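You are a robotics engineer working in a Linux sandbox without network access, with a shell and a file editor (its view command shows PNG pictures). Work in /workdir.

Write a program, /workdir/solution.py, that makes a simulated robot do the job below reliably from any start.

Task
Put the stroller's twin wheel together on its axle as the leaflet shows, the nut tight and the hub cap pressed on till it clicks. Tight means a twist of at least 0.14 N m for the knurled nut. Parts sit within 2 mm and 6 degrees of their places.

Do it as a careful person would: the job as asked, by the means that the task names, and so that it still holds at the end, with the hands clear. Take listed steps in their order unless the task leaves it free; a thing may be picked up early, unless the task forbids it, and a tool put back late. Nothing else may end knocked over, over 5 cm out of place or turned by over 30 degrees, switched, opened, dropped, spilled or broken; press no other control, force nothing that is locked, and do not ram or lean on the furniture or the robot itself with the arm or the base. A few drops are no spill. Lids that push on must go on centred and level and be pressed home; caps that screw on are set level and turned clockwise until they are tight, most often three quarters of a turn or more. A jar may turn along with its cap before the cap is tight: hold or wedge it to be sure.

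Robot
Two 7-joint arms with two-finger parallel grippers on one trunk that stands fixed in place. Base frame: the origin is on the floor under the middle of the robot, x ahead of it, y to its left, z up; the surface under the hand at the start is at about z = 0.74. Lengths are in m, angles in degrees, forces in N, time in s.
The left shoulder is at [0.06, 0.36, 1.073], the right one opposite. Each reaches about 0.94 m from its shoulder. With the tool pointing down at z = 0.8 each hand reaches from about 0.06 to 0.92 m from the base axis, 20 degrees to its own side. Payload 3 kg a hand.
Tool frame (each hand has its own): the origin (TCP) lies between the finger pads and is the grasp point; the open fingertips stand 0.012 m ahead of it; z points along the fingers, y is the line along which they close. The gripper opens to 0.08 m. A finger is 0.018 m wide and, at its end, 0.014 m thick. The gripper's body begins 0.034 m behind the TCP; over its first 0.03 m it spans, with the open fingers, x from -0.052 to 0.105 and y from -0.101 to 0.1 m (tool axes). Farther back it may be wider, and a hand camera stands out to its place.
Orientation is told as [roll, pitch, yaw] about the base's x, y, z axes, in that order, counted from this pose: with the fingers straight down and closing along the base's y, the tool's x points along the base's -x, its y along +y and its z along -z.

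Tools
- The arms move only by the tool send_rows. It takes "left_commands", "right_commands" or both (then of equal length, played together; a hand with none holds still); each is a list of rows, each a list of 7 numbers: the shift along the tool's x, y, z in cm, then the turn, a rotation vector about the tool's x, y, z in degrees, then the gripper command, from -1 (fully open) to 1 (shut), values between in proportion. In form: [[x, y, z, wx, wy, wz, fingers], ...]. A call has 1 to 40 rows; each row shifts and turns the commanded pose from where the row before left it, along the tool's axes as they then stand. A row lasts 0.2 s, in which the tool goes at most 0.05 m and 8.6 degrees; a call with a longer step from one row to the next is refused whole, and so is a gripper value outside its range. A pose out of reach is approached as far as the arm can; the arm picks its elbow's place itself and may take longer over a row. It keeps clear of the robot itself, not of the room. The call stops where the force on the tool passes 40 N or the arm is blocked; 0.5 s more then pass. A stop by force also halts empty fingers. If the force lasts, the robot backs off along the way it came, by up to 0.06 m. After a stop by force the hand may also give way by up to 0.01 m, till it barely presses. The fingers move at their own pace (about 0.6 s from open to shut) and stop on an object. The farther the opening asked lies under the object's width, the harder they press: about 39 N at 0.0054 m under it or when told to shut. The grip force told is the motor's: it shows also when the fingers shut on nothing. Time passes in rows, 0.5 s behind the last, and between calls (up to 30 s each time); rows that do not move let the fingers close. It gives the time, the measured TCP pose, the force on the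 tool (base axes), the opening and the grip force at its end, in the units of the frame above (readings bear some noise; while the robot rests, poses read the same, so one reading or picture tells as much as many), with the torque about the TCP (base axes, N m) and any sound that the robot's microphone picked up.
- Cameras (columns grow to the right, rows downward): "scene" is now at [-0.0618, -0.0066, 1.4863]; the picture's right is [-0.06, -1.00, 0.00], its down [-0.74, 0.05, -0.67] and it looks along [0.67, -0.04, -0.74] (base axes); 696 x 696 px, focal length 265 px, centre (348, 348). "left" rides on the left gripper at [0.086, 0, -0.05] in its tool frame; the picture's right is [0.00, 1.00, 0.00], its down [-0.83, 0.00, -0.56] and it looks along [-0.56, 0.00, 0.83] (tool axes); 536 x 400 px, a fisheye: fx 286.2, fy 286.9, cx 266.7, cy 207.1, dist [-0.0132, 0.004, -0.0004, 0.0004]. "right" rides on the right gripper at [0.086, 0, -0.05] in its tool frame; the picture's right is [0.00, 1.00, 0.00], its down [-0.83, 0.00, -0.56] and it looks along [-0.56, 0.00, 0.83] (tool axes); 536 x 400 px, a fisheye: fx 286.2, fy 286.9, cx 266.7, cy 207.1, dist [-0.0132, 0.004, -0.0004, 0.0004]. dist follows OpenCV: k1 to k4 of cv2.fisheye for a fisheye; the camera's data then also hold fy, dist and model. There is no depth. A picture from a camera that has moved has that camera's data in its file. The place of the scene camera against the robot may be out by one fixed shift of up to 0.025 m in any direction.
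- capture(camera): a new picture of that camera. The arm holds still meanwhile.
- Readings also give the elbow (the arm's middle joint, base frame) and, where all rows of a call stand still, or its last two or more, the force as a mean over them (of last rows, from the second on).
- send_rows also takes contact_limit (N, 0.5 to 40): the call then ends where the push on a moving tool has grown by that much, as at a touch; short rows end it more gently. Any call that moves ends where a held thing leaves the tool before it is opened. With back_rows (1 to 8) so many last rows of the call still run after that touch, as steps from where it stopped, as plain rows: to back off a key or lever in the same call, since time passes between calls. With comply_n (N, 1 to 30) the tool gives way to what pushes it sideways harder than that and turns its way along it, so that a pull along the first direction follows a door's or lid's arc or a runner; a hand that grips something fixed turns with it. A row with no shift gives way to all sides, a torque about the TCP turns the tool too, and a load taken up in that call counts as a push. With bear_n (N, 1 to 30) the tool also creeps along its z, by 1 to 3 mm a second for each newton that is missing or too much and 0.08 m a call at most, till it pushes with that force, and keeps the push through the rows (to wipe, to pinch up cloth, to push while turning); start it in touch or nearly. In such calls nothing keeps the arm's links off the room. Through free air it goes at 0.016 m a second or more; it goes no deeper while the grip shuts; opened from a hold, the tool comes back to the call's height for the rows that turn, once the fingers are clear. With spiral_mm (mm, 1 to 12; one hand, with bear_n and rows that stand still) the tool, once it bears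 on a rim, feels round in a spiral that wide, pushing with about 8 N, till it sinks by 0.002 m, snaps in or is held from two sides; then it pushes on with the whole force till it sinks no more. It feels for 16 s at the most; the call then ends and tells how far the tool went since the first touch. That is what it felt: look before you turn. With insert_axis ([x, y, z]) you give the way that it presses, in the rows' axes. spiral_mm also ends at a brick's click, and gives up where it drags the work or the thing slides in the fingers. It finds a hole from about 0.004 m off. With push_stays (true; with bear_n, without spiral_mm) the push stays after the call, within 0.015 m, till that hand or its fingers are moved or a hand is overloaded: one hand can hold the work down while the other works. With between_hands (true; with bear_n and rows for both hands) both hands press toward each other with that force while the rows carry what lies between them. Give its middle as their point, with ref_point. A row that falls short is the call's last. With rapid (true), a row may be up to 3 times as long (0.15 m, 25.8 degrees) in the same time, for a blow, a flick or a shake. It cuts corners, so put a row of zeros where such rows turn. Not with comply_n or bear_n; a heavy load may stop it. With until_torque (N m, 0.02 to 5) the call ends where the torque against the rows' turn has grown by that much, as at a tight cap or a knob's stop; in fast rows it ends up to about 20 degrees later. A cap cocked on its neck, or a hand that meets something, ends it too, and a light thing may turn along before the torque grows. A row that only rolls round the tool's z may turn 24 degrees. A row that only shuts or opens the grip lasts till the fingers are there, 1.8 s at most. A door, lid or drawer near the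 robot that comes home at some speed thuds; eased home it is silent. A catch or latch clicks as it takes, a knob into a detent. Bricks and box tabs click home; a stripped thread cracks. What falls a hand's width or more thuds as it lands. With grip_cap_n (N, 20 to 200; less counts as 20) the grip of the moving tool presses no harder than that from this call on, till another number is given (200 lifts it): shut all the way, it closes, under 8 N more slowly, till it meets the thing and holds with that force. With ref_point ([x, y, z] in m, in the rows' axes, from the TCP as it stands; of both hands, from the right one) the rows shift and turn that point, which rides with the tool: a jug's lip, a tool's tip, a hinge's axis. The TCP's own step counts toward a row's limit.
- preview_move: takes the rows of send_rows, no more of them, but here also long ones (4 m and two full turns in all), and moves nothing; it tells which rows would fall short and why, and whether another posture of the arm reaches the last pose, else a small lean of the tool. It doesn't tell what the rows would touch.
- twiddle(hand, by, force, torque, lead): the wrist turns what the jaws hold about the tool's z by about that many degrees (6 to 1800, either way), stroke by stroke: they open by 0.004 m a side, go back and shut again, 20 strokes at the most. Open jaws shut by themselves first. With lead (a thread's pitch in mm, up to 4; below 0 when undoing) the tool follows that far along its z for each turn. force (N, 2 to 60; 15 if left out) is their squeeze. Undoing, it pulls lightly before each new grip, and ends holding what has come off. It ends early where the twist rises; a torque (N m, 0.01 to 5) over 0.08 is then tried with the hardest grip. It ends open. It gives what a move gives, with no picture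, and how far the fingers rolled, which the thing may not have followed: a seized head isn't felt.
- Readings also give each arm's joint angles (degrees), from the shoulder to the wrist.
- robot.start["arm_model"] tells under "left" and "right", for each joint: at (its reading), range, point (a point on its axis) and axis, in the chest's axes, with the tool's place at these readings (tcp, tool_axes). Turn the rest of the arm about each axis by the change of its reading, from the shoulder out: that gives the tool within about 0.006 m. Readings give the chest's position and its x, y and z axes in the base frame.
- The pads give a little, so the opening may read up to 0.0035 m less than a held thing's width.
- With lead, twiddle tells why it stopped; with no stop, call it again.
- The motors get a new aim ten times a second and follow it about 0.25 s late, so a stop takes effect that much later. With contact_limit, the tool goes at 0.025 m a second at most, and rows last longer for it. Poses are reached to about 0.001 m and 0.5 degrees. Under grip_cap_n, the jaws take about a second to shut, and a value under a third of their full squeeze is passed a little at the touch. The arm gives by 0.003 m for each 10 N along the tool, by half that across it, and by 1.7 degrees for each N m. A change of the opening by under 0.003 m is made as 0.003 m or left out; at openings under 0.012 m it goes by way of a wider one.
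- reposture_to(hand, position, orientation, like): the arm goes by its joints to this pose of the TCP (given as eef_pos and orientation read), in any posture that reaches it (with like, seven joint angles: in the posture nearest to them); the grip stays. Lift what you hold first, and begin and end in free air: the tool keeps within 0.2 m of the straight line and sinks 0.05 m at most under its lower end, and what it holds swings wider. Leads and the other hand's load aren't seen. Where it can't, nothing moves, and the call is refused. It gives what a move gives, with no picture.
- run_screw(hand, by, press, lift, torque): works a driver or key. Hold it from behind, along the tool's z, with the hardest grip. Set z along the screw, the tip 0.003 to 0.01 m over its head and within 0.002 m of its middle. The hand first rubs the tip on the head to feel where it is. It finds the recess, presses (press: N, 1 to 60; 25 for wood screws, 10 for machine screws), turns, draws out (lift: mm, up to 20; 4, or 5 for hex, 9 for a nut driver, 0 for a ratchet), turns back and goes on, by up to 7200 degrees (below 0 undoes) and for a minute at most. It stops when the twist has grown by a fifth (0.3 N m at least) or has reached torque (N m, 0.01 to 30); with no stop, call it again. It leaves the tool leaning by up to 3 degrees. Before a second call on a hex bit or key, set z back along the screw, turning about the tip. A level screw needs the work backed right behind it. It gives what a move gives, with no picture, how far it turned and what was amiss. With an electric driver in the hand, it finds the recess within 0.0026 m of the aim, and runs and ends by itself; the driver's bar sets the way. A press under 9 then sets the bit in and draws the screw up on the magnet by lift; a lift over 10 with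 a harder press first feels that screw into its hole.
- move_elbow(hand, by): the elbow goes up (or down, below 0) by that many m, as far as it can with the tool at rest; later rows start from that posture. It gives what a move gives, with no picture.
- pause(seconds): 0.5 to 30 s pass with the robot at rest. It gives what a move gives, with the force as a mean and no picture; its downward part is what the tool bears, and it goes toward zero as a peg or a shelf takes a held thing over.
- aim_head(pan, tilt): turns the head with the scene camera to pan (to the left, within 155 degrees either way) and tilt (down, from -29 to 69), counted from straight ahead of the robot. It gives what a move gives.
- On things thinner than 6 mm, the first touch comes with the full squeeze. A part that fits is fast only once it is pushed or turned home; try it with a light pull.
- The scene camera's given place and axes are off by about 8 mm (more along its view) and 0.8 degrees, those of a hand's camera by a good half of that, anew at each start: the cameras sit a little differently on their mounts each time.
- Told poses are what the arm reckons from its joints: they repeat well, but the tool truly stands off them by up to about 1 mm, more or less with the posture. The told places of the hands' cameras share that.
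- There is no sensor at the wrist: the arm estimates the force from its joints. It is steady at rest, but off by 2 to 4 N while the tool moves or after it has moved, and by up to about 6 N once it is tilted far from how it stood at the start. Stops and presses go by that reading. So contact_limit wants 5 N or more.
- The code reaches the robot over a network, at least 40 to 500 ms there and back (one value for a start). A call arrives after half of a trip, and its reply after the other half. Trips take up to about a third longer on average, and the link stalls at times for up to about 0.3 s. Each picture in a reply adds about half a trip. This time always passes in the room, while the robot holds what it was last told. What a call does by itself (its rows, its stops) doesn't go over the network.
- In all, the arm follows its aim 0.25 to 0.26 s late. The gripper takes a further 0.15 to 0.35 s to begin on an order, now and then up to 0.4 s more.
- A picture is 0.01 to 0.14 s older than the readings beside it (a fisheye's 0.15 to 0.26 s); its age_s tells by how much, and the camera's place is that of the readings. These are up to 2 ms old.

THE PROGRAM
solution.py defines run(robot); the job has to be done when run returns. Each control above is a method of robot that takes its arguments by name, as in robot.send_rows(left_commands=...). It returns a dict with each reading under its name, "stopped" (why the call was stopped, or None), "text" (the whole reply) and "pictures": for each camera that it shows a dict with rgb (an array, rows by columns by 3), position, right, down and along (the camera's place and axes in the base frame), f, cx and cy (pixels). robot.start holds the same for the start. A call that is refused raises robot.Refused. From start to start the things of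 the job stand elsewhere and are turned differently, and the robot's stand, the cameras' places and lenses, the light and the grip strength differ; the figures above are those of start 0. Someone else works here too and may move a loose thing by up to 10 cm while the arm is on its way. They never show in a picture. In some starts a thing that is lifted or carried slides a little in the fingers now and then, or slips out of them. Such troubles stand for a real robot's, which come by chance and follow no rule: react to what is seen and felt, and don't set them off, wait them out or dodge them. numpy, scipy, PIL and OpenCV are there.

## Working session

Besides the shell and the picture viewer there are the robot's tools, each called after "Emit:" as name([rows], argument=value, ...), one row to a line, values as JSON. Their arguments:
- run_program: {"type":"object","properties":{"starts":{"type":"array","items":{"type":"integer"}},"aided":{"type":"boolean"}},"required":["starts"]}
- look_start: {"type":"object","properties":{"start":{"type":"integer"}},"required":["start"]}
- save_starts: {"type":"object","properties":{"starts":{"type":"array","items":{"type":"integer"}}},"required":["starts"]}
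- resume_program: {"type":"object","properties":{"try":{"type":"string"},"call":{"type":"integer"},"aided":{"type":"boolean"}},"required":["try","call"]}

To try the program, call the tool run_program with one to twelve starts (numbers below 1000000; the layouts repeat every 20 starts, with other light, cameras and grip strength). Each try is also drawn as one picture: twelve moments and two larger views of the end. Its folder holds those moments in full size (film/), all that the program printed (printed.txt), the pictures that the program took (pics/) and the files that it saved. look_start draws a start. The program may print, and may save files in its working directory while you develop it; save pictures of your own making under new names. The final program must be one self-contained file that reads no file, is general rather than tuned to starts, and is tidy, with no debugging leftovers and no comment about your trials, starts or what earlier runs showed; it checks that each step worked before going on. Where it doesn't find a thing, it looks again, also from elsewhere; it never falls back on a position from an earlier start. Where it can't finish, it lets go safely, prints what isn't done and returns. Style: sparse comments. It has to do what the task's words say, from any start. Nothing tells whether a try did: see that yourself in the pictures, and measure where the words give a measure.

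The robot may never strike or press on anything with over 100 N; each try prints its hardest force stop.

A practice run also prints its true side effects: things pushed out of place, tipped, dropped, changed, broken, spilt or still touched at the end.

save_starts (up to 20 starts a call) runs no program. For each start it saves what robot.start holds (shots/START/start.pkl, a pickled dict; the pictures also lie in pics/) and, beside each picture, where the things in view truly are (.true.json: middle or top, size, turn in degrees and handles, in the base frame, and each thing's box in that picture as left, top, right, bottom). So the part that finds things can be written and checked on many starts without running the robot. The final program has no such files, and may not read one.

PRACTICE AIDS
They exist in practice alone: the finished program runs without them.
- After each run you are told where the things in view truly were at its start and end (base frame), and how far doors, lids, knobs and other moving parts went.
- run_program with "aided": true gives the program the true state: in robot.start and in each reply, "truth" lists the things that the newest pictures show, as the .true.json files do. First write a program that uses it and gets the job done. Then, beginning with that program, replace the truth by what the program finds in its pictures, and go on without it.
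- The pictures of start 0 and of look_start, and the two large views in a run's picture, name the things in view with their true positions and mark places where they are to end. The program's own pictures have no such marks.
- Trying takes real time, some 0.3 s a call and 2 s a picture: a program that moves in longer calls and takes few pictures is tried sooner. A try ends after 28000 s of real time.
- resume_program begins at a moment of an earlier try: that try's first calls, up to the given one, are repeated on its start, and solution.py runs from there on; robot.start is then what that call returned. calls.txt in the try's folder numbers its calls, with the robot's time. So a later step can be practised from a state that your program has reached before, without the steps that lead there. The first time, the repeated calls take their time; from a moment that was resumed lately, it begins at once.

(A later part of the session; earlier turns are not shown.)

```bash
cd /workdir && cat src/60_job.py
```

```text
# ---------------------------------------------------------------- the job

SURVEYS = [([(0.46, 0.26), (0.68, 0.28), (0.66, 0.06)], 0.98),
           ([(0.48, 0.12), (0.62, 0.33), (0.72, 0.14)], 0.97),
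           ([(0.44, 0.2), (0.56, 0.08), (0.74, 0.3), (0.72, 0.08)], 0.95)]
CLOSE_SURVEY = [(0.42, 0.05), (0.46, 0.27), (0.6, 0.35), (0.78, 0.32), (0.76, 0.08), (0.6, 0.1)]
SURE = 0.42
SEATED = 3.5 * MM
PITCH = 1.25 * MM
TIGHT = 0.19


def note(*words):
    pass


def joined(views_by_arm):
    return [view for views in views_by_arm.values() for view in views]


class Job:
    def __init__(self, robot):
        readings = dict(robot.start)
        self.arms = [Arm(robot, hand, readings) for hand in ("right", "left")]
        self.bench = None
        self.axle_seen_by = None

    @property
    def axle(self):
        return self.bench.axle

    @property
    def tip(self):
        return self.axle.top

    def arms_near(self, place):
        return sorted(self.arms, key=lambda arm: apart(place, arm.shoulder))

    def attempt(self, step, *args):
        """Runs a step and tells whether it worked. If not, the hands are left empty and clear."""
        try:
            step(*args)
            return True
        except Setback as trouble:
            note("SETBACK", trouble)
            self.recover()
            return False

    def recover(self):
        self.axle_seen_by = None
        for arm in self.arms:
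            arm.aim = arm.pose
            with suppress(Setback):
                if arm.thing and not self.on_axle(arm.carried):
                    arm.rise(TRAVEL, 0.01)
                    self.lay_down(arm)
            with suppress(Setback):
                if arm.thing and not self.on_axle(arm.carried):
                    arm.lower(arm.aim.shifted((TABLE - arm.carried.foot) * UP))
            with suppress(Setback):
                if arm.opening == 0:
                    arm.let_go()
                arm.rise(TRAVEL, 0.01)

    # ---- getting about

    def park(self, arm):
        if apart(arm.aim.p, arm.home.p) > 0.01:
            arm.rise(TRAVEL)
            arm.lift_elbow()
            arm.move(arm.home)
            arm.lift_elbow()

    def travel(self, arm, goal):
        """Goes to the goal, or to a safe height over it, with the other arm out of the way."""
        self.park(self.arms[self.arms[0] is arm])
        safe = max(TRAVEL, *(0.885 - (BODY @ pose.R.T)[:, 2].min() for pose in (arm.aim, goal)))
        arm.rise(safe)
        above = goal.shifted(max(0, safe - goal.p[2]) * UP)
        route = [above]
        if self.bench:
            heights = self.bench.heights(10 * MM)
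            if any(self.bench.lift_needed(heights, pose.place(BODY)) > 0 for pose in arm.path(arm.aim, above, 0.02)):
                back = self.bench.back - 0.12
                route = [pose.shifted([min(0, back - pose.p[0]), 0, 0]) for pose in (arm.aim, above)] + route
        for pose in route:
            arm.lift_elbow()
            stopped = arm.move(pose, 0.03 if arm.thing else 0.04)
            if stopped:
                raise Setback(f"the {arm.hand} hand was stopped on its way ({stopped})")
        arm.lift_elbow()

    def view_from(self, arm, place, yaw):
        """A view from a place, or from as near to it as the hand can get."""
        pose = tool_pose(place, yaw)
        heights = self.bench and self.bench.heights(15 * MM)
        for _ in range(80):
            blocked = self.bench and self.bench.lift_needed(heights, pose.place(BODY)) > 0
            if arm.stretch(pose) < WRIST_REACH - 0.01 and pose.p[1] * SIDE[arm.hand] > -ACROSS and not blocked:
                break
            pose = pose.shifted(0.005 * unit((arm.shoulder * [1, 0.8, 1] - pose.p) * [1, 1, 0]))
        self.travel(arm, pose)
        return arm.look()

    def views_of(self, place, turned=0, arm=None):
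        """Two views of a place from above, from a little apart."""
        arm = arm or self.arms_near(place)[0]
        arm.opening = OPEN
        yaw = arm.middle_yaw(place) + (45 - turned) * SIDE[arm.hand]
        R = tool_pose(place, yaw).R
        offsets = ([-45 * MM, 40 * MM, 0], [-25 * MM, -40 * MM, 0])
        return [self.view_from(arm, np.r_[place[:2], TRAVEL] + R @ offset, yaw) for offset in offsets]

    # ---- getting to know the bench

    def survey(self, spots, height, yaw=0):
        """Each hand's views of the table, from spots on its own side."""
        views = {}
        for arm in self.arms:
            arm.opening, side = OPEN, SIDE[arm.hand]
            views[arm] = [self.view_from(arm, [x, y * side, height], yaw * side) for x, y in spots]
            arm.cast = colour_cast(views[arm]) if arm.cast is None else arm.cast
            for view in views[arm]:
                view.cast = arm.cast
        return views

    def calibrate(self, arm):
        """Learns how the camera sits on the hand from views all round the axle wheel."""
        centre, side, views = self.axle.pose.p, SIDE[arm.hand], []
        for twist, height, aside in ((100, 0.92, 0), (45, 0.96, 0.09), (45, 0.96, -0.09), (10, 0.92, 0),
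                                     (-35, 0.99, 0), (-80, 0.92, 0)):
            yaw = arm.middle_yaw(centre) + twist * side
            place = np.r_[centre[:2], height] + aside * yaw_turn(yaw)[:, 1]
            views.append(self.view_from(arm, place, yaw))
        fix, pose, share = calibrate(views, self.axle.pose, arm.mount_fix, self.axle.foot)
        level = BOARD if pose.tilt < 1.5 and self.bench.level_for(WHEEL, pose.p) == BOARD else TABLE
        fix, pose, share = calibrate(views, pose, fix, level)
        note("calibrate", arm.hand, np.round(fix[:3] / MM, 1), np.round(np.degrees(fix[3:]), 2), "share %.2f" % share, Thing(AXLE, pose))
        if share < 0.7:
            raise Setback(f"the {arm.hand} camera's views of the axle wheel do not agree")
        arm.mount_fix, self.axle_seen_by = fix, arm
        self.axle.pose = pose if pose.tilt > 1.5 else Pose(pose.p)

    def take_stock(self, spots, height):
        """Maps the bench, calibrates the hands' cameras on the axle wheel and lists the parts."""
        views = self.survey(spots, height)
        self.bench = Bench(joined(views))
        self.bench.find_axle(joined(views))
        for arm in self.arms[::-1]:
            self.calibrate(arm)
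            for view in views[arm]:
                view.remount(arm.mount_fix)
        self.bench = Bench(joined(views), self.axle)
        self.bench.find_parts(joined(views))
        note("stock", *self.bench.things)

    def inspect(self, thing):
        """Measures a thing from close by, following it if it was moved. Tells whether it is there."""
        place = thing.pose.p
        for turned in (0, 60):
            for _ in range(2):
                views = self.views_of(place, turned)
                found = [locate(s, views) for s in self.bench.without(thing).candidates(thing.kind, views, place)[:3]]
                note("inspect", *found)
                best = max((t for t in found if t.score > SURE), default=None,
                           key=lambda t: t.score - apart(t.pose.p, place))
                if best is None:
                    break
                if apart(best.pose.p, place) < 0.03:
                    thing.pose = pedal_turn(best.pose, best.view) if best.kind is BRACKET else best.pose
                    thing.lost = False
                    return True
                place = best.pose.p
        return False

    def look_everywhere(self, last_place):
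        """Yields views of the table, then of where each wheel stood, then of the table from another side."""
        yield joined(self.survey(CLOSE_SURVEY, 0.97))
        wheels = [t for t in self.bench.things if t.kind.radius == WHEEL.radius and not t.lost]
        for wheel in sorted(wheels, key=lambda t: apart(t.pose.p, last_place)):
            place = wheel.pose.p
            if any(self.attempt(self.shake_out, wheel) for _ in range(2)):
                yield self.views_of(place) + self.views_of(place, 90)
        yield joined(self.survey(CLOSE_SURVEY, 0.94, -60))

    def find(self, thing):
        """Measures a thing where it is believed to be, or else searches for it."""
        if self.inspect(thing):
            return
        thing.lose(thing.pose.p)
        tried = []
        for views in self.look_everywhere(thing.pose.p):
            for sighting in self.bench.without(thing).candidates(thing.kind, views)[:4]:
                note("sighting", sighting)
                if sighting.score > 0.3 and all(apart(sighting.pose.p, place) > 0.015 for place in tried):
                    tried.append(sighting.pose.p)
                    thing.lose(sighting.pose.p)
                    if self.inspect(thing):
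                        return
        thing.lose(self.tip)
        raise Setback(f"the {thing.kind.name} is not to be found")

    def track_axle(self, arm, views):
        """Measures where the axle stands from the rim of its upper wheel. Tells whether it is still near."""
        guess, fits = self.axle.pose, []
        for kind in (AXLE, TWIN) if self.bench.next_kind is WHEEL else (self.axle.kind,):
            spread = leeway(3, 3, 0.2, 0.02, 0.02, 1) if kind is AXLE else leeway(3, 3, 1, 1, 1, 1)
            for start in (guess, *best_guesses(kind.edges, views[0], [guess], lattice((10, 10, 0), 1), 1)):
                pose, share = fit(kind.edges, views, start, spread)
                fits.append((share, pose.place(kind.bands_at * UP)))
        share, centre = max(fits, key=lambda f: f[0])
        note("axle", arm.hand, "moved", np.round((centre - guess.p)[:2] / MM, 2), "share %.2f" % share, np.round([f[0] for f in fits], 2))
        self.axle_seen_by = arm if share > 0.25 else None
        if self.axle_seen_by:
            self.axle.pose = Pose(np.r_[centre[:2], guess.p[2]])
        return bool(self.axle_seen_by)

    def sight_axle(self, arm):
        """Makes sure of the axle's place as this arm reckons it, following the wheel if it was moved."""
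        if self.axle_seen_by is arm:
            return
        if self.axle.lost or not self.track_axle(arm, self.views_of(self.tip, arm=arm)):
            self.find(self.axle)
            self.stand_axle()

    # ---- taking and laying down

    def close_on(self, thing, grip):
        """Goes down round a thing, with a last look on the way, and grips it."""
        kind, arm = thing.kind, grip.arm
        top = max(place[2] for place, _ in thing.discs())
        lowest = grip.tool.place(finger_points(kind.width, grip.opening))[:, 2].min()
        poised = grip.tool.shifted((top + 8 * MM - lowest) * UP)
        arm.opening = OPEN if kind.width < 30 * MM else grip.opening
        self.travel(arm, poised)
        if arm.lower(poised, 5 * MM, 10):
            raise Setback(f"something is in the way over the {kind.name}")
        level = thing.pose.tilt < 1 and not self.on_axle(thing)
        spread = leeway(3, 3, 0.05, 0.05, 0.05, 0.05) if level else leeway(1.5, 1.5, 1, 3, 3, 3)
        pose, share = fit(kind.edges, [arm.look()], thing.pose, spread, reaches=(5, 3, 2, 1.5, 1.2))
        shift = (Thing(kind, pose).top - thing.top) * [1, 1, 0]
        note("pregrasp", np.round(shift / MM, 2), "share %.2f" % share)
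        if share < 0.25 or np.linalg.norm(shift) > 4 * MM:
            raise Setback(f"the {kind.name} is not where it was")
        thing.pose, arm.opening = pose, grip.opening
        arm.move(poised.shifted(shift), rest=2)
        arm.settle()
        if arm.lower(grip.tool.shifted(shift - 4 * MM * grip.grounded * UP), 1.2 * MM):
            note("touch %.1f" % ((arm.pose.p[2] - grip.tool.p[2]) / MM))
            if arm.pose.p[2] > grip.tool.p[2] + 2.5 * MM:
                raise Setback(f"the fingers met something at the {kind.name}")
            arm.rise(arm.aim.p[2] + 0.5 * MM)
        arm.rise(grip.tool.p[2] - 1.5 * MM)
        arm.rest()
        arm.clasp(thing)

    def pick_up(self, thing, make_room=True):
        """Finds a thing and lifts it with the hand that suits best. Returns the grip."""
        self.find(thing)
        grip = plan_grip(self.bench, self.arms_near(thing.pose.p), thing)
        if not grip and make_room:
            self.make_room(thing)
            return self.pick_up(thing, make_room=False)
        if not grip:
            raise Setback(f"there is no room to grip the {thing.kind.name}")
        note("grip", grip.arm.hand, np.round(grip.arm.angles(grip.tool)), "open %.3f firm %d gr %d cost %.1f" % (grip.opening, grip.firm, grip.grounded, grip.cost), thing)
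        if thing is self.axle:
            self.axle_seen_by = None
        self.close_on(thing, grip)
        grip.arm.rise(grip.arm.aim.p[2] + 0.02, 5 * MM)
        note("took", grip.arm.width, grip.arm.carried)
        return grip

    def lay_down(self, arm, least=0.0):
        """Stands the held thing on a free spot, at least so far from where it was."""
        bench, thing = self.bench, arm.thing
        goal = plan_set_down(bench, arm, bench.free_spots(thing, least))
        self.travel(arm, goal)
        if not arm.lower(goal.shifted(10 * MM * UP), 5 * MM):
            arm.lower(goal.shifted(-3 * MM * UP), 0.8 * MM, 6)
        note("laid", (arm.pose.p - goal.p) / MM, np.round(arm.angles(goal)), arm.carried)
        arm.let_go()
        top = np.r_[thing.middle[:2], bench.floor[bench.grid.index(thing.middle)] + thing.kind.height]
        thing.pose = Pose(top, upright(thing.pose.R, UP))

    def move_aside(self, thing, least=0.0, make_room=True):
        self.lay_down(self.pick_up(thing, make_room).arm, least)

    def make_room(self, thing):
        """Moves the neighbour that is in the way of gripping a thing."""
        def gap(other):
            return apart(other.pose.p, thing.pose.p) - other.kind.sweep

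        near = sorted((t for t in self.bench.things if t is not thing and not t.lost and gap(t) < 0.12), key=gap)
        culprits = [t for t in near if plan_grip(self.bench.without(t), self.arms, thing)]
        note("ROOM", *culprits)
        for other in (culprits or near)[:2]:
            if self.attempt(self.move_aside, other, 0.08, False):
                return

    def shake_out(self, wheel):
        """Lifts a wheel, tips out what may lie in it and stands it elsewhere."""
        arm = self.pick_up(wheel, False).arm
        arm.rise(arm.aim.p[2] + 0.045, 0.01)
        level, centre = arm.aim, arm.carried.middle
        heights = self.bench.without(wheel).heights(10 * MM)
        for roll in (40, -40):
            poses = [Pose(centre + R @ (level.p - centre), R @ level.R)
                     for R in (turn(np.radians(k * roll) * level.R[:, 0]) for k in (0.5, 1, 0.5, 0))]
            if all(arm.reaches(p) and self.bench.lift_needed(heights, p.place(BODY)) < 0 for p in poses):
                note("tilt", roll)
                for pose in poses:
                    arm.move(pose, 0.02, rest=1)
        self.lay_down(arm, 0.17)

    def stand_axle(self):
        """Makes the axle wheel lie level where both hands reach it."""
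        axle, bench = self.axle, self.bench
        for _ in range(4):
            on_edge = 0 < bench.inset(bench.on_board)[bench.grid.index(axle.pose.p)] < 35 * MM
            if axle.pose.tilt < 1 and not on_edge and shared_room(self.tip) > 0:
                return
            self.attempt(self.move_aside, axle)
            self.find(axle)
        raise Setback("the axle wheel could not be laid level")

    def clear_round_axle(self):
        """Moves away the small parts that the hand could no longer get at under the bracket and the upper wheel."""
        for thing in self.bench.things:
            if thing.kind in (WASHER, BEARING, NUT, CAP) and apart(thing.pose.p, self.tip) < 0.165:
                self.attempt(self.move_aside, thing)

    def fetch(self, thing):
        """Takes a part in a grip that is fit for the axle, laying it better first if need be. Returns the arm."""
        for least in (0, 0.03, 0.06, 0.09):
            self.sight_axle(self.arms_near(thing.pose.p)[0])
            grip = self.pick_up(thing)
            if grip.firm:
                return grip.arm
            self.lay_down(grip.arm, least)
        raise Setback(f"the {thing.kind.name} could not be gripped squarely")

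    # ---- on the axle

    def on_axle(self, part):
        return not part.kind.handle and apart(part.middle, self.tip) < 3.5 * MM and part.foot < self.tip[2] + 1 * MM

    def sunk(self, arm):
        """How far the held part's foot is below the tip of the axle."""
        return self.tip[2] - arm.carried.pose.p[2] + arm.thing.kind.height

    def sink(self, arm, depth, step, force=6):
        return arm.lower(arm.aim.shifted((self.sunk(arm) - depth) * UP), step, force)

    def measure_hold(self, arm, views):
        """Measures how the part lies in the hand. Tells whether it was plain to see."""
        hold, share = fit_in_hand(arm.thing.kind, arm.hold, views)
        note("in hand", np.round(hold.step_from(arm.hold) * [1e3, 1e3, 1e3, 57.3, 57.3, 57.3], 1), "share %.2f" % share, Held(arm, arm.thing.kind, hold))
        if share > 0.25:
            arm.hold = hold
        return share > 0.25

    def line_up(self, arm):
        """Brings the held part upright over the axle, its foot just above the tip."""
        kind = arm.thing.kind
        yaw = plan_threading(self.bench, arm, self.tip + kind.height * UP)

        def above(gap):
            return over(self.tip + (kind.height + gap) * UP, yaw, arm.hold)

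        beside = above(0.03)
        self.travel(arm, beside.shifted(-55 * MM * unit(beside.R[:, 0] * [1, 1, 0])))
        views = [arm.look()]
        arm.move(above(0.03), 0.02)
        arm.move(above(14 * MM), 0.01)
        views.append(arm.look())
        if not self.track_axle(arm, views):
            raise Setback("the axle wheel is not where it was")
        if not self.measure_hold(arm, views):
            raise Setback(f"the {kind.name} lies badly in the fingers")
        arm.move(above(3 * MM), 5 * MM, rest=1)
        arm.settle()

    def enter(self, arm):
        """Sets the held part's hole on the tip of the axle, and sees that it is really on."""
        kind = arm.thing.kind
        for _ in range(3):
            self.line_up(arm)
            met = self.sink(arm, 7 * MM, 0.8 * MM)
            note("enter", met, "%.1f" % (self.sunk(arm) / MM), arm.read("wrist_force"))
            caught = met and self.sunk(arm) < 4 * MM
            if caught and kind is not NUT:
                arm.feel_round(3)
                note("SPIRAL", "%.1f" % (self.sunk(arm) / MM), arm.readings["stopped"])
            views = [arm.look()]
            if caught:
                self.track_axle(arm, views)
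            plain, off = self.measure_hold(arm, views), apart(arm.carried.middle, self.tip)
            note("entered? off %.1f sunk %.1f tilt %.1f" % (off / MM, self.sunk(arm) / MM, arm.carried.pose.tilt))
            if kind is NUT and plain and off < 1.8 * MM and arm.carried.pose.tilt < 4:
                return
            if kind is not NUT and plain and off < 3.5 * MM and self.sunk(arm) > 3 * MM:
                return
            note("NOT ENTERED")
            arm.rise(arm.aim.p[2] + max(0, self.sunk(arm)) + 0.015, 3 * MM)
        raise Setback(f"the {kind.name} did not go on the axle")

    def slide_down(self, arm, seat):
        """Takes the held part down the axle as far as the hand can go, and lets it slide home."""
        kind, tool, sunk = arm.thing.kind, arm.pose, self.sunk(arm)
        below = self.axle.pose.p[2] + max([0] + [top for k, top in self.bench.stack if k.radius > kind.width / 2])
        palm = (30 * MM - 6 * MM * np.hypot(*tool.axis[:2]) + tool.local(self.tip)[2]) / abs(tool.axis[2])
        fingers = tool.place(finger_points(kind.width, kind.width))[:, 2].min() - below - 1.5 * MM
        home = self.axle.kind.handle - seat + kind.height - 1 * MM
        depth = min(sunk + palm, sunk + fingers, home)
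        if depth > sunk + 0.5 * MM:
            met = self.sink(arm, depth, 1.5 * MM)
            note("sink", met, "%.1f" % ((depth - self.sunk(arm)) / MM), arm.read("wrist_force"))
            if met and kind in (BRACKET, WHEEL) and self.sunk(arm) < depth - 3 * MM:
                arm.feel_round(2)
                note("SPIRAL", "%.1f" % ((depth - self.sunk(arm)) / MM), arm.readings["stopped"])
        self.axle.pose = Pose(np.r_[arm.carried.middle[:2], self.axle.pose.p[2]])
        arm.let_go()

    def wind(self, arm, span, step, **options):
        """Turns the held nut clockwise by so many degrees, bearing on it so that the wheel does not turn along."""
        steps = np.outer([0] * 4 + [-step] * int(span // step), np.r_[0, 0, 0, np.radians(arm.hold.axis)])
        push = float(np.clip(0.45 * arm.read("grasp_force"), 10, 14))
        stopped = arm.bear(steps, push, ref_point=arm.hold.p.tolist(), **options)
        note("  wind %.0f left %.0f z %.4f" % (span, arm.twist(arm.pose) + TWIST, arm.pose.p[2]), arm.read("moment"), arm.read("wrist_force"), arm.width, bool(stopped))

    def stroke(self, arm):
        """Turns the nut as far as it or the wrist goes. Returns the twist that falls away as the jaws open."""
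        self.wind(arm, min(arm.twist(arm.pose) + TWIST - 20, 288), 8, until_torque=0.25)
        self.wind(arm, 6, 1.5)
        loaded = arm.read("moment")[2]
        arm.unclasp()
        note("  twist %.2f" % (loaded - arm.read("moment")[2]), "spring %.1f" % (arm.angles(arm.aim)[0] - arm.angles(arm.pose)[0]))
        return loaded - arm.read("moment")[2]

    def screw_down(self, arm, seat):
        """Runs the held nut down the thread, till it has twice borne the twist that makes it tight."""
        nut, top, proofs = arm.thing, arm.carried.pose.p[2], 0
        for _ in range(24):
            start = arm.twist(arm.pose)
            proofs += self.stroke(arm) >= TIGHT
            if proofs == 2:
                arm.withdraw()
                return
            top = max(top - PITCH * (start - arm.twist(arm.pose)) / 360, self.axle.pose.p[2] + seat)
            nut.pose = Pose(np.r_[nut.middle[:2], top])
            grip = nut.pose.p + (FINGERTIP - NUT.depth) * UP
            arm.rise(grip[2])
            arm.move(tool_pose(grip, arm.middle_yaw(grip) + TWIST - 10))
            arm.lift_elbow()
            arm.rest()
            arm.settle()
            arm.clasp(nut)
        raise Setback("the nut does not get tight")

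    def press_home(self, arm, seat):
        """Presses the held cap down over the nut till it clicks."""
        arm.heard = ""
        for force in (8, 14, 22, 30):
            self.sink(arm, self.axle.kind.handle - seat + CAP.height + 10 * MM, 0.8 * MM, force)
            note("cap", force, "%.1f" % (self.sunk(arm) / MM), arm.read("wrist_force"), arm.heard)
            if "snap" in arm.heard or "click" in arm.heard:
                arm.let_go()
                return
        raise Setback("the cap did not click")

    def drive_home(self, arm, seat):
        {NUT: self.screw_down, CAP: self.press_home}.get(arm.thing.kind, self.slide_down)(arm, seat)

    def put_on(self, part, seat):
        arm = self.fetch(part)
        self.enter(arm)
        self.drive_home(arm, seat)

    def coax(self, part, seat):
        """Helps on a part that is on the axle but not home: by hand, or out of the hand's reach by shaking."""
        grip = plan_grip(self.bench, self.arms_near(self.tip), part)
        note("COAX", bool(grip))
        if grip and grip.firm:
            self.close_on(part, grip)
            self.drive_home(grip.arm, seat)
        else:
            self.shake_out(self.axle)
            part.lose(self.tip)

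    def rise_on_axle(self, part, seat):
        """Looks for a part on the axle from several sides. Returns how far it is above its seat, or None."""
        arm = self.axle_seen_by or self.arms_near(self.tip)[0]
        twist = np.clip(arm.twist(arm.aim), -140, 140)
        arm.opening = OPEN
        for turns in ((0, 70), (140, 105), (35, 175)):
            self.sight_axle(arm)
            yaws = arm.middle_yaw(self.tip) + twist - np.copysign(turns, twist)
            views = [self.view_from(arm, np.r_[self.tip[:2], TRAVEL], yaw) for yaw in yaws]
            if not self.track_axle(arm, views):
                continue
            rise = height_on_axle(part.kind, self.axle.pose.shifted(seat * UP), self.tip, views)
            note("on axle", rise and round(rise / MM, 1), Thing(part.kind, self.axle.pose.shifted((seat + (rise or 0)) * UP)))
            if rise is not None:
                part.pose, part.lost = Pose(self.axle.pose.p + (seat + rise) * UP, upright(part.pose.R, UP)), False
                return rise
        part.lose(self.tip)
        return None

    def mount(self, kind, seat):
        """Puts the next part on the axle, and does not leave off till it is seen in its place."""
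        part = min((t for t in self.bench.things if t.kind is kind), key=lambda t: apart(t.pose.p, self.tip) - t.lost)
        rise = None
        for _ in range(7):
            driven = self.attempt(self.put_on if rise is None else self.coax, part, seat)
            rise = self.rise_on_axle(part, seat) if apart(part.pose.p, self.tip) < 0.03 else None
            if rise is not None and rise < SEATED and (driven or kind not in (NUT, CAP)):
                self.bench.add_to_axle(part, seat)
                return
        raise Setback(f"the {kind.name} could not be put in its place")

    def work(self):
        for arm in self.arms:
            arm.move(tool_pose([min(arm.aim.p[0], 0.46), arm.aim.p[1], 0.98]))
        if not any(self.attempt(self.take_stock, *survey) for survey in SURVEYS):
            raise Setback("the wheel with the axle was not found")
        self.stand_axle()
        for kind, seat in STEPS:
            note("==", kind.name)
            if kind is BRACKET:
                self.clear_round_axle()
            self.mount(kind, seat)


def run(robot):
    job = Job(robot)
    try:
        job.work()
        print("The twin wheel is assembled, with the nut tight and the cap clicked on.")
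    except Setback as trouble:
        job.recover()
        left = STEPS[len(job.bench.stack) if job.bench else 0:]
        print(f"Not finished: {trouble}. Still to go on: {', '.join(kind.name for kind, _ in left)}.")
    with suppress(Setback):
        for arm in job.arms:
            job.park(arm)
```

```bash
cd /workdir && cat src/40_arm.py src/50_plan.py src/30_bench.py
```

```text
# ---------------------------------------------------------------- the arms

OPEN = 0.08
TRAVEL = 0.92
WRIST_REACH = 0.708
ACROSS = 0.18
TWIST = 150
TOUCH = 7


def tool_pose(p, yaw=0.0, pitch=0.0, roll=0.0):
    return Pose(np.array(p, float), Rotation.from_euler("xyz", [roll, pitch, yaw], degrees=True).as_matrix() @ TOOL_DOWN)


def box_points(x, y, z):
    return np.stack(np.meshgrid(x, y, z), -1).reshape(-1, 3) * MM


def finger_points(inner, opening):
    """The space that the fingers take between two openings."""
    near, far = inner / 2 / MM, opening / 2 / MM
    tips = box_points([-9, -4.5, 0, 4.5, 9], np.linspace(near, far + 14, 8), [12])
    shanks = np.r_[box_points([-9, 0, 9], [far + 18], [-2]), box_points([-10, 0, 10], [far + 22, far + 30], [-16])]
    return np.r_[tips, shanks, tips * [1, -1, 1], shanks * [1, -1, 1]]


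def body_points():
    palm = box_points(np.linspace(-56, 105, 12), np.linspace(-101, 101, 15), [-34])
    flanks = np.r_[box_points([-56, 112], np.linspace(-101, 101, 15), [-64, -95]),
                   box_points(np.linspace(-56, 105, 12), [-101, 101], [-64, -95])]
    phi = np.radians(np.arange(0, 360, 10))
    wrist = [np.c_[r * np.cos(phi), r * np.sin(phi), np.full(36, z)] * MM
             for r, z in ((60, -120), (60, -140), (110, -160), (130, -180), (140, -210), (140, -250))]
    return np.concatenate([palm, flanks, *wrist])


BODY = body_points()


class Arm:
    def __init__(self, robot, hand, readings):
        self.robot, self.hand, self.readings = robot, hand, readings
        self.shoulder = SHOULDER[hand]
        self.aim = self.pose
        self.opening = OPEN
        self.mount_fix, self.cast = np.zeros(6), None
        self.thing, self.hold = None, None
        self.heard = ""
        self.home = tool_pose([0.5, 0.38 * SIDE[hand], 0.98], -90 * SIDE[hand])

    def read(self, name):
        return self.readings[f"{self.hand}_{name}"]

    @property
    def pose(self):
        roll, pitch, yaw = self.read("orientation")
        return tool_pose(self.read("eef_pos"), yaw, pitch, roll)

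    @property
    def width(self):
        return self.read("grip_width")

    @property
    def carried(self):
        """The held thing, where it is now."""
        return Thing(self.thing.kind, self.pose @ self.hold)

    def middle_yaw(self, p):
        """The yaw at which the wrist is in the middle of its range."""
        return np.degrees(np.arctan2(p[1] - self.shoulder[1], p[0] - self.shoulder[0])) - 45 * SIDE[self.hand]

    def angles(self, pose):
        roll, pitch, yaw = Rotation.from_matrix(pose.R @ TOOL_DOWN).as_euler("xyz", degrees=True)
        middle = self.middle_yaw(pose.p - 0.2 * pose.axis)
        return np.array([middle + (yaw - middle + 180) % 360 - 180, pitch, roll])

    def stretch(self, pose):
        """The distance from the shoulder to the wrist that a pose calls for."""
        to_wrist = pose.p - 0.207 * pose.axis - self.shoulder
        along = to_wrist @ pose.axis
        return np.hypot(along, np.sqrt(to_wrist @ to_wrist - along ** 2) - 0.088)

    def twist(self, pose):
        return self.angles(pose)[0] - self.middle_yaw(pose.p - 0.2 * pose.axis)

    def reaches(self, pose):
        return (self.stretch(pose) <= WRIST_REACH and abs(self.twist(pose)) <= TWIST + 1
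                and pose.p[1] * SIDE[self.hand] > -ACROSS)

    def path(self, start, goal, step=0.04, turn_step=8.0):
        a, b = self.angles(start), self.angles(goal)
        n = max(1, int(np.ceil(max(np.linalg.norm(goal.p - start.p) / step, np.linalg.norm(b - a) * 1.05 / turn_step))))
        return [tool_pose(start.p + (goal.p - start.p) * k / n, *(a + (b - a) * k / n)) for k in range(1, n + 1)]

    def call(self, control, **arguments):
        """Runs one of the robot's controls. Returns why it stopped early, if it did."""
        try:
            reply = control(**arguments)
        except self.robot.Refused as refusal:
            self.aim = self.pose
            raise Setback(f"the robot refused a move ({refusal})") from refusal
        self.readings.update(reply)
        self.heard += reply.get("heard") or ""
        if reply["stopped"]:
            self.aim = self.pose
        if self.thing and not self.spans(self.thing.kind):
            thing, self.thing = self.thing, None
            thing.lose((self.pose @ self.hold).p)
            raise Setback(f"the {thing.kind.name} slipped out of the fingers")
        return reply["stopped"]

    def send(self, steps, **options):
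        """Plays steps, each a shift and a turn in the tool's axes."""
        fingers = float(np.clip(1 - 2 * self.opening / OPEN, -1, 1))
        rows = [[*map(float, 100 * s[:3]), *map(float, np.degrees(s[3:])), fingers] for s in np.array(steps)]
        for first in range(0, len(rows), 40):
            stopped = self.call(self.robot.send_rows, **{f"{self.hand}_commands": rows[first:first + 40]}, **options)
            if stopped:
                return stopped
        return None

    def lift_elbow(self):
        """Brings an elbow that has swung out sideways back up over the line to the wrist."""
        across = unit(np.cross(UP, self.pose.p - 0.2 * self.pose.axis - self.shoulder))
        if abs((self.read("elbow") - self.shoulder) @ across) > 0.05:
            note("elbow %.3f" % ((self.read("elbow") - self.shoulder) @ across), self.pose.p)
            self.call(self.robot.move_elbow, hand=self.hand, by=0.1)
            note("   to %.3f" % ((self.read("elbow") - self.shoulder) @ across), self.pose.p)

    def move(self, goal, step=0.04, rest=0, **options):
        poses = [self.aim, *self.path(self.aim, goal, step)]
        steps = [(a.inverse() @ b).step_from(Pose(np.zeros(3))) for a, b in zip(poses, poses[1:])]
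        self.aim = goal
        return self.send(steps + [np.zeros(6)] * rest, **options)

    def rest(self, rows=1, **options):
        return self.send(np.zeros((rows, 6)), **options)

    def settle(self):
        """In free air, trims the commands until the tool stands at its aim."""
        for gain in (0.8, 0.5, 0.4, 0.3, 0.3):
            error = (self.pose.inverse() @ self.aim).step_from(Pose(np.zeros(3)))
            off, askew = np.linalg.norm(error[:3] * [1, 1, 0.4]), np.degrees(np.linalg.norm(error[3:]))
            if off > 0.012 or askew > 5:
                self.aim = self.pose
                raise Setback(f"the {self.hand} hand fell short of its aim")
            if off < 0.35 * MM and askew < 0.7:
                return
            self.send([gain * error * np.repeat([1, askew > 0.4], 3), np.zeros(6)])

    def rise(self, z, step=0.02):
        if z > self.aim.p[2]:
            self.move(self.aim.shifted((z - self.aim.p[2]) * UP), step)

    def lower(self, goal, step=4 * MM, force=TOUCH):
        """Goes to the goal, feeling its way. Tells whether it met something."""
        return bool(self.move(goal, step, contact_limit=force))

    def bear(self, steps, force, **options):
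        stopped = self.send(steps, bear_n=force, **options)
        self.aim = self.pose
        return stopped

    def feel_round(self, width):
        """Bears down and feels for a hole in a spiral of that many mm."""
        self.bear(np.zeros((2, 6)), 7, spiral_mm=width, insert_axis=(-UP @ self.aim.R).tolist())

    def jaws(self, opening):
        self.opening = min(opening, OPEN)
        self.rest(2)

    def spans(self, kind):
        return abs(self.width - kind.width) < 4 * MM

    def clasp(self, thing):
        """Shuts the jaws on a thing that stands between them. They centre it and square it up."""
        hold, opening = self.pose.inverse() @ thing.pose, self.opening
        self.jaws(0)
        if not self.spans(thing.kind):
            width = self.width
            self.jaws(opening)
            raise Setback(f"the fingers closed to {width / MM:.0f} mm on the {thing.kind.name}")
        if thing.lying and hold.axis[0] < 0:
            hold = hold @ Pose(-thing.kind.height * UP, turn([np.pi, 0, 0]))
        square = turn(swing(hold.axis, unit(hold.axis * [1, 0, 1])))
        self.thing, self.hold = thing, Pose(hold.p * [1, 0, 1], square @ hold.R)

    def unclasp(self):
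        width = self.thing.kind.width if self.thing else self.width
        if self.thing:
            self.thing.pose, self.thing = self.carried.pose, None
        self.jaws(width + 11 * MM)

    def withdraw(self):
        self.rest(2)
        self.rise(min(self.aim.p[2] + 0.03, TRAVEL), 6 * MM)
        self.rise(TRAVEL)

    def let_go(self):
        self.unclasp()
        self.withdraw()

    def look(self):
        self.rest(2)
        picture = self.robot.capture(camera=self.hand)["pictures"][self.hand]
        return View(picture, self.pose, self.width, self.mount_fix, self.cast)
# ---------------------------------------------------------------- planning grips

LEANS = [*range(-24, 25, 4), 30, 36, 42]


@dataclass
class Grip:
    """A way to take a thing. A firm grip is fit for the axle; a grounded one has the fingertips on the table."""
    arm: Arm
    tool: Pose
    opening: float
    firm: bool
    grounded: bool
    cost: float


def upright(R, axis):
    """The turn of the tool, from R, that stands a held part's axis (in tool axes) upright."""
    return turn(swing(R @ axis, UP)) @ R


def approaches(thing, cramped):
    """Poses of the tool round a thing, each with its lean, its roll and how far the jaws are askew of the thing."""
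    kind, axis = thing.kind, thing.pose.axis
    contact = thing.middle if thing.lying else thing.top - kind.depth / 2 * axis
    leans = LEANS + [-30, -36, -42] * cramped
    rolls = (0, 8, -8, 14, -14, 20, -20) if cramped and kind is BRACKET else (0,)
    heading = axis if thing.pose.tilt > 1 else thing.pose.R[:, 0]
    for yaw in np.arange(0, 360, 10) + np.degrees(np.arctan2(heading[1], heading[0])):
        level = tool_pose(contact, yaw).R
        skew = abs(level[:, 1] @ axis)
        square = 0.0 if thing.lying else np.degrees(np.arctan2(-level[:, 0] @ axis, axis[2]))
        for lean, roll in product(leans if skew < (0.2 if thing.lying else 0.1) else (), rolls):
            R = tool_pose(contact, yaw, square + lean, roll).R
            yield Pose(contact - (FINGERTIP - kind.depth / 2) * R[:, 2], R), lean, roll, skew


def plan_grip(bench, arms, thing, cramped=False):
    """The best way to take a thing from above without touching anything else, or None."""
    kind = thing.kind
    own = thing.discs()[1:] if kind is BRACKET else []
    tight, roomy = (bench.without(thing).heights(margin * MM, own) for margin in (1.5, 5))
    around = (bench.without(thing) if kind.handle else bench).heights((3 if cramped else 8) * MM)
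    most_lift = kind.depth / 2 + (-2.5 if thing.lying else 2 if kind is BRACKET else 1) * MM
    grips = []
    for tool, lean, roll, skew in approaches(thing, cramped):
        able = [arm for arm in arms if arm.reaches(tool)]
        for play in (18 * MM, 10 * MM) if able else ():
            fingers = tool.place(finger_points(kind.width + 4 * MM, kind.width + play))
            lift = max(0, bench.lift_needed(tight, fingers) + 0.8 * MM,
                       bench.lift_needed(around, tool.place(BODY)) + 3 * MM)
            if lift > most_lift:
                continue
            if kind in (NUT, CAP, BRACKET):
                firm = abs(lean) <= (4 if kind is BRACKET else 0) and lift < 2.5 * MM and skew < 0.04
            else:
                firm = abs(lean) <= 16
            firm = firm and not (roll or thing.lying)
            grounded = lift - bench.lift_needed(bench.floor, fingers) < 1 * MM
            cost = (10 * (not firm) + 0.1 * abs(lean + 42 * thing.lying) + 0.2 * abs(roll) + 0.5 * lift / MM
                    + 3 * (lean < -24) + 20 * skew + 1.5 * (bench.lift_needed(roomy, fingers) > lift) + 0.5 * (play < 18 * MM))
            for arm in able:
                strain = (arm.twist(tool) / 120) ** 2 + 40 * max(0, arm.stretch(tool) - 0.69) + 2 * arms.index(arm)
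                grips.append(Grip(arm, tool.shifted(lift * UP), kind.width + play, firm, grounded, cost + strain))
    if not grips and not cramped:
        return plan_grip(bench, arms, thing, cramped=True)
    return min(grips, key=lambda g: g.cost, default=None)


def plan_set_down(bench, arm, spots):
    """The tool's pose for standing the held thing on one of the spots, as upright as the hand allows."""
    kind, hold = arm.thing.kind, arm.hold
    tight, around = (bench.without(arm.thing).heights(margin * MM) for margin in (4, 8))
    fingers = finger_points(kind.width, kind.width + 12 * MM)
    yaw_now, pitch_now, _ = arm.angles(arm.aim)
    pitch_upright = np.degrees(np.arctan2(hold.axis[0], -hold.axis[2]))
    pitches = np.linspace(pitch_upright, pitch_now, int(abs(pitch_upright - pitch_now) / 2.5) + 2)
    options = []
    for (rank, spot), yaw in product(enumerate(spots), yaw_now + np.arange(-180, 180, 15)):
        for pitch in pitches:
            tool = tool_pose([0, 0, 0], yaw, pitch)
            held = Thing(kind, tool @ hold)
            tool = tool.shifted(spot - np.r_[held.middle[:2], held.foot])
            if (bench.lift_needed(around, tool.place(BODY)) < -2 * MM and arm.reaches(tool)
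                    and bench.lift_needed(tight, tool.place(fingers)) < 1 * MM):
                options.append((rank + 3 * max(0, held.pose.tilt - 18) + abs(arm.angles(tool)[0] - yaw_now) / 120, tool))
                break
    if not options:
        raise Setback(f"there is no room to set the {kind.name} down")
    return min(options, key=lambda o: o[0])[1]


def over(place, yaw, hold):
    """The tool's pose that holds a part upright with the middle of its top at a place."""
    R = upright(tool_pose(place, yaw).R, hold.axis)
    return Pose(place - R @ hold.p, R)


def plan_threading(bench, arm, place):
    """The yaw for bringing the held part down the axle: within reach, clear of things, with a plain backdrop."""
    kind, around = arm.thing.kind, bench.without(bench.axle).heights(10 * MM)
    options = []
    for yaw in arm.middle_yaw(place) + np.arange(-TWIST + 10, TWIST - 9, 5):
        tool = over(place, yaw, arm.hold)
        if arm.reaches(tool) and bench.lift_needed(around, tool.place(BODY)) < 0:
            cost = (arm.twist(tool) / 120) ** 2 + 2 * max(0, -tool.R[0, 0]) + 20 * max(0, arm.stretch(tool) - 0.66)
            if kind is BRACKET:
                cost -= 3 * (tool @ arm.hold).R[1, 0]
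            options.append((-yaw if kind is NUT else cost, yaw))
    if not options:
        raise Setback(f"the {arm.hand} hand cannot bring the {kind.name} over the axle")
    return min(options)[1]
# ---------------------------------------------------------------- the workbench

LOOSE = (WHEEL, BRACKET, RING, WASHER, BEARING, CAP, SPACER, NUT)
SHOULDER = {hand: np.array([0.06, 0.36 * side, 1.073]) for hand, side in SIDE.items()}
ELBOW_ROOM = 0.61
LEAFLET_SLOPE = np.tan(np.radians(70))


def shared_room(places):
    """How far places lie inside the region where both hands can work."""
    reach = np.maximum(*(apart(places, shoulder) for shoulder in SHOULDER.values()))
    return np.minimum.reduce([0.77 - reach, 0.15 - np.abs(places[..., 1]), places[..., 0] - 0.38])


class Bench:
    """What is known of the table: its surfaces, what stands at the back and where the parts are."""

    def __init__(self, views, axle=None):
        self.grid = Grid(WORK_LOW, WORK_HIGH + [0.1, 0], 2 * MM)
        self.axle, self.things, self.stands, self.stack = axle, [axle] if axle else [], [], []
        board, wood, neutral = (np.zeros(self.grid.shape, np.float32) for _ in range(3))
        for view in views:
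            classes, seen = self.grid.top_view(view, BOARD)
            board = np.maximum(board, classes["board"] * seen)
            classes, seen = self.grid.top_view(view, TABLE)
            wood = np.maximum(wood, classes["wood"] * seen)
            neutral = np.maximum(neutral, classes["grey"] * seen)
        self.on_board = self.rectangle(board > 0.5)
        self.bare = np.where(self.on_board, board > 0.5, wood > 0.5)
        self.floor = np.where(self.on_board, BOARD, TABLE)
        places = self.grid.points(0)
        self.centre = places[self.on_board].mean(0)
        self.aside = np.abs(places[..., 1] - self.centre[1])
        self.fixed = np.maximum(self.floor, self.backdrop(neutral)) + (self.aside > ELBOW_ROOM)

    @staticmethod
    def rectangle(blue):
        blue = cv2.morphologyEx(blue.astype(np.uint8), cv2.MORPH_OPEN, np.ones((5, 5), np.uint8))
        count, labels, stats, _ = cv2.connectedComponentsWithStats(blue)
        if count < 2:
            raise Setback("the board with the parts is not to be seen")
        areas = stats[1:, cv2.CC_STAT_AREA]
        large = np.isin(labels, 1 + np.flatnonzero(areas > 0.2 * areas.max()))
        corners = cv2.boxPoints(cv2.minAreaRect(cv2.findNonZero(large.astype(np.uint8))))
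        return cv2.fillConvexPoly(np.zeros(blue.shape, np.uint8), np.rint(corners).astype(np.int32), 1) > 0

    def backdrop(self, neutral):
        """Heights of the leaflet and of whatever else is heaped behind the board."""
        cell = self.grid.cell
        rows, columns = (np.arange(n) for n in self.grid.shape)
        back = np.median([c.max() for c in map(np.flatnonzero, self.on_board.T) if len(c)])
        self.back = self.grid.low[0] + back * cell
        ahead = cv2.blur((~self.bare).astype(np.float32), (1, 20), anchor=(0, 0))
        blocked = (ahead > 0.85) & ~self.bare & (rows[:, None] > back + 2)
        foot = np.where(blocked.any(0), blocked.argmax(0), rows[-1]).astype(float)
        sheet = cv2.blur(neutral, (5, 25), anchor=(2, 0))[foot.astype(int), columns] > 0.6
        sheet &= (foot < back + 0.12 / cell) & self.on_board.any(0)
        if sheet.sum() > 40:
            lines = [foot[c] + s * (columns - c) for s in np.arange(-0.2, 0.2, 0.01) for c in columns[sheet][::8]]
            line = max(lines, key=lambda f: (np.abs(f - foot)[sheet] < 1.5).sum() - (foot - f > 3)[sheet].sum())
            first, last = columns[sheet][[0, -1]]
            sheet[max(first - 4, 0):last + 5] = True
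            foot[sheet] = line[sheet]
        leaflet = ((rows[:, None] - foot + 2) * cell * LEAFLET_SLOPE).clip(0, 0.28)
        heap = (1.3 * self.inset(rows[:, None] >= foot)).clip(0, 0.10)
        return TABLE + np.where(sheet, leaflet, heap)

    @property
    def next_kind(self):
        return STEPS[min(len(self.stack), len(STEPS) - 1)][0]

    def without(self, thing):
        """The bench as it would be with a thing taken off it."""
        bench = copy(self)
        bench.things = [t for t in self.things if t is not thing]
        bench.stack = [] if thing is self.axle else self.stack
        return bench

    def heights(self, margin, extra=(), swept=True):
        """A height map of everything, grown sideways by the margin. Parts on the axle may point any way."""
        grown = int(round(margin / self.grid.cell))
        heights = cv2.dilate(self.fixed.astype(np.float32), np.ones((2 * grown + 1,) * 2, np.uint8))
        discs = [d for t in self.things for d in t.discs()] + [(s, 7 * MM) for s in self.stands] + list(extra)
        discs += [(self.axle.pose.p + seat * UP, kind.sweep if swept else kind.radius) for kind, seat in self.stack]
        for top, radius in discs:
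            n = int((radius + margin) / self.grid.cell) + 2
            i, j = self.grid.index(top)
            i, j = np.ogrid[max(i - n, 0):min(i + n, heights.shape[0]), max(j - n, 0):min(j + n, heights.shape[1])]
            x, y = self.grid.low - top[:2]
            inside = np.hypot(x + i * self.grid.cell, y + j * self.grid.cell) < radius + margin
            heights[i, j] = np.where(inside, np.maximum(heights[i, j], top[2]), heights[i, j])
        return heights

    def unexplained(self, sightings):
        """Leaves out sightings off the table, and those that are really something else that is known."""
        heights = self.heights(5 * MM, swept=False)
        heights[heights <= STAND + 1 * MM] = 0
        table = cv2.blur(self.bare.astype(np.float32), (101, 101)) > 0.25
        others = [t.middle for t in self.things if not t.lost]
        levels = np.arange(BOARD + 5 * MM, 0.88, 3 * MM)

        def explained(s):
            shown = [s.pose.p] + [s.pose.place(np.array([PEDAL, 0, BRACKET.bands_at]))] * (s.kind is BRACKET)
            lines = np.array([s.view.along_sight(point, z) for point in shown for z in levels])
            return (heights[self.grid.index(lines)] > lines[:, 2]).any() or any(apart(s.pose.p, p) < 0.013 for p in others)

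        return [s for s in sightings if table[self.grid.index(s.pose.p)] and not explained(s)]

    def candidates(self, kind, views, around=None):
        """Sightings of a kind, one for each place, ranked by how well the steeper views agree."""
        found = self.unexplained([s for v in views for s in sightings(kind, v, around)])
        for s in found:
            s.score *= 1 - 0.3 * ramp(angle(s.view.camera.p - s.pose.p, UP), 20, 60)
        places = []
        for s in sorted(found, key=lambda s: -s.score):
            if all(apart(s.pose.p, other.pose.p) > max(1.5 * kind.radius, 0.02) for other in places):
                places.append(s)
        return places

    def find_axle(self, views):
        """Tells the wheel with the axle from the loose one."""
        wheels = self.candidates(WHEEL, views)[:3]
        for wheel in wheels:
            wheel.pose = resting(WHEEL, UP, self.level_for(WHEEL, wheel.pose.p), wheel)
        rods = [rod_share(wheel, views) for wheel in wheels]
        note("rods", np.round(rods, 2))
        if max(rods, default=0) < 0.45:
            raise Setback("the wheel with the axle is not to be seen")
        self.axle = Thing(AXLE, wheels[int(np.argmax(rods))].pose)
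        self.things.append(self.axle)

    def find_parts(self, views):
        """Lists all parts, each at its likeliest place, or as lost."""
        for kind in LOOSE:
            found = self.candidates(kind, views)
            for _ in range(sum(k is kind for k, _ in STEPS)):
                thing = found.pop(0) if found else Thing(kind, Pose(self.centre), lost=True)
                if not thing.lost:
                    thing.pose = resting(kind, UP, self.level_for(kind, thing.pose.p), thing)
                self.things.append(thing)
        self.stands = [np.r_[t.pose.p[:2], STAND] for t in self.things if t.kind.rests_on == STAND and not t.lost]

    def add_to_axle(self, thing, seat):
        self.things.remove(thing)
        self.stack.append((thing.kind, seat))
        self.axle.kind = {WHEEL: TWIN, NUT: FASTENED}.get(thing.kind, self.axle.kind)

    def level_for(self, kind, place):
        return kind.rests_on if self.on_board[self.grid.index(place)] else TABLE

    def lift_needed(self, heights, points):
        """How far each set of points has to rise to clear a height map."""
        return (heights[self.grid.index(points)] - points[..., 2]).max(-1)

    def inset(self, region):
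        """How far each cell of a region lies from its edge."""
        return cv2.distanceTransform(region.astype(np.uint8), cv2.DIST_L2, 5) * self.grid.cell

    def free_spots(self, thing, least=0.0):
        """Bare, level places for a thing, at least so far from its old one, the most convenient first."""
        radius = thing.kind.sweep
        places = self.grid.points(0) + self.floor[..., None] * UP
        own = [apart(places, top) < size + 20 * MM for top, size in thing.discs()]
        bare = cv2.medianBlur(np.any([self.bare, *own], 0).astype(np.uint8), 3) > 0
        level = np.maximum(self.inset(bare & self.on_board), self.inset(bare & ~self.on_board))
        room = self.inset(self.without(thing).heights(0) < self.floor + 2 * MM)
        reach = np.minimum(*(apart(places, shoulder) for shoulder in SHOULDER.values()))
        way = apart(places, thing.pose.p)
        cost = way + 0.06 * ~self.on_board + 4 * (radius + 30 * MM - level).clip(0)
        allowed = (room > radius + 15 * MM) & (level > min(radius + 8 * MM, 65 * MM)) & (way >= least)
        allowed &= (places[..., 0] > 0.38) & (self.aside < 0.42)
        if thing is self.axle:
            cost += 3 * (0.17 - room).clip(0) + 3 * (0.07 - shared_room(places)).clip(0)
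            allowed &= shared_room(places) > 0.02
        else:
            cost += 5 * (radius + (0.11 if thing.lying else 0.05) - room).clip(0)
            allowed &= (reach < 0.72) & (apart(places, self.axle.pose.p) > 0.2) & (places[..., 0] < self.back - 0.11)
        spots = []
        while allowed.any() and len(spots) < (24 if thing.lying else 6):
            best = np.unravel_index(np.where(allowed, cost, np.inf).argmin(), cost.shape)
            spots.append(places[best])
            allowed &= apart(places, places[best]) > 0.04
        return spots
```

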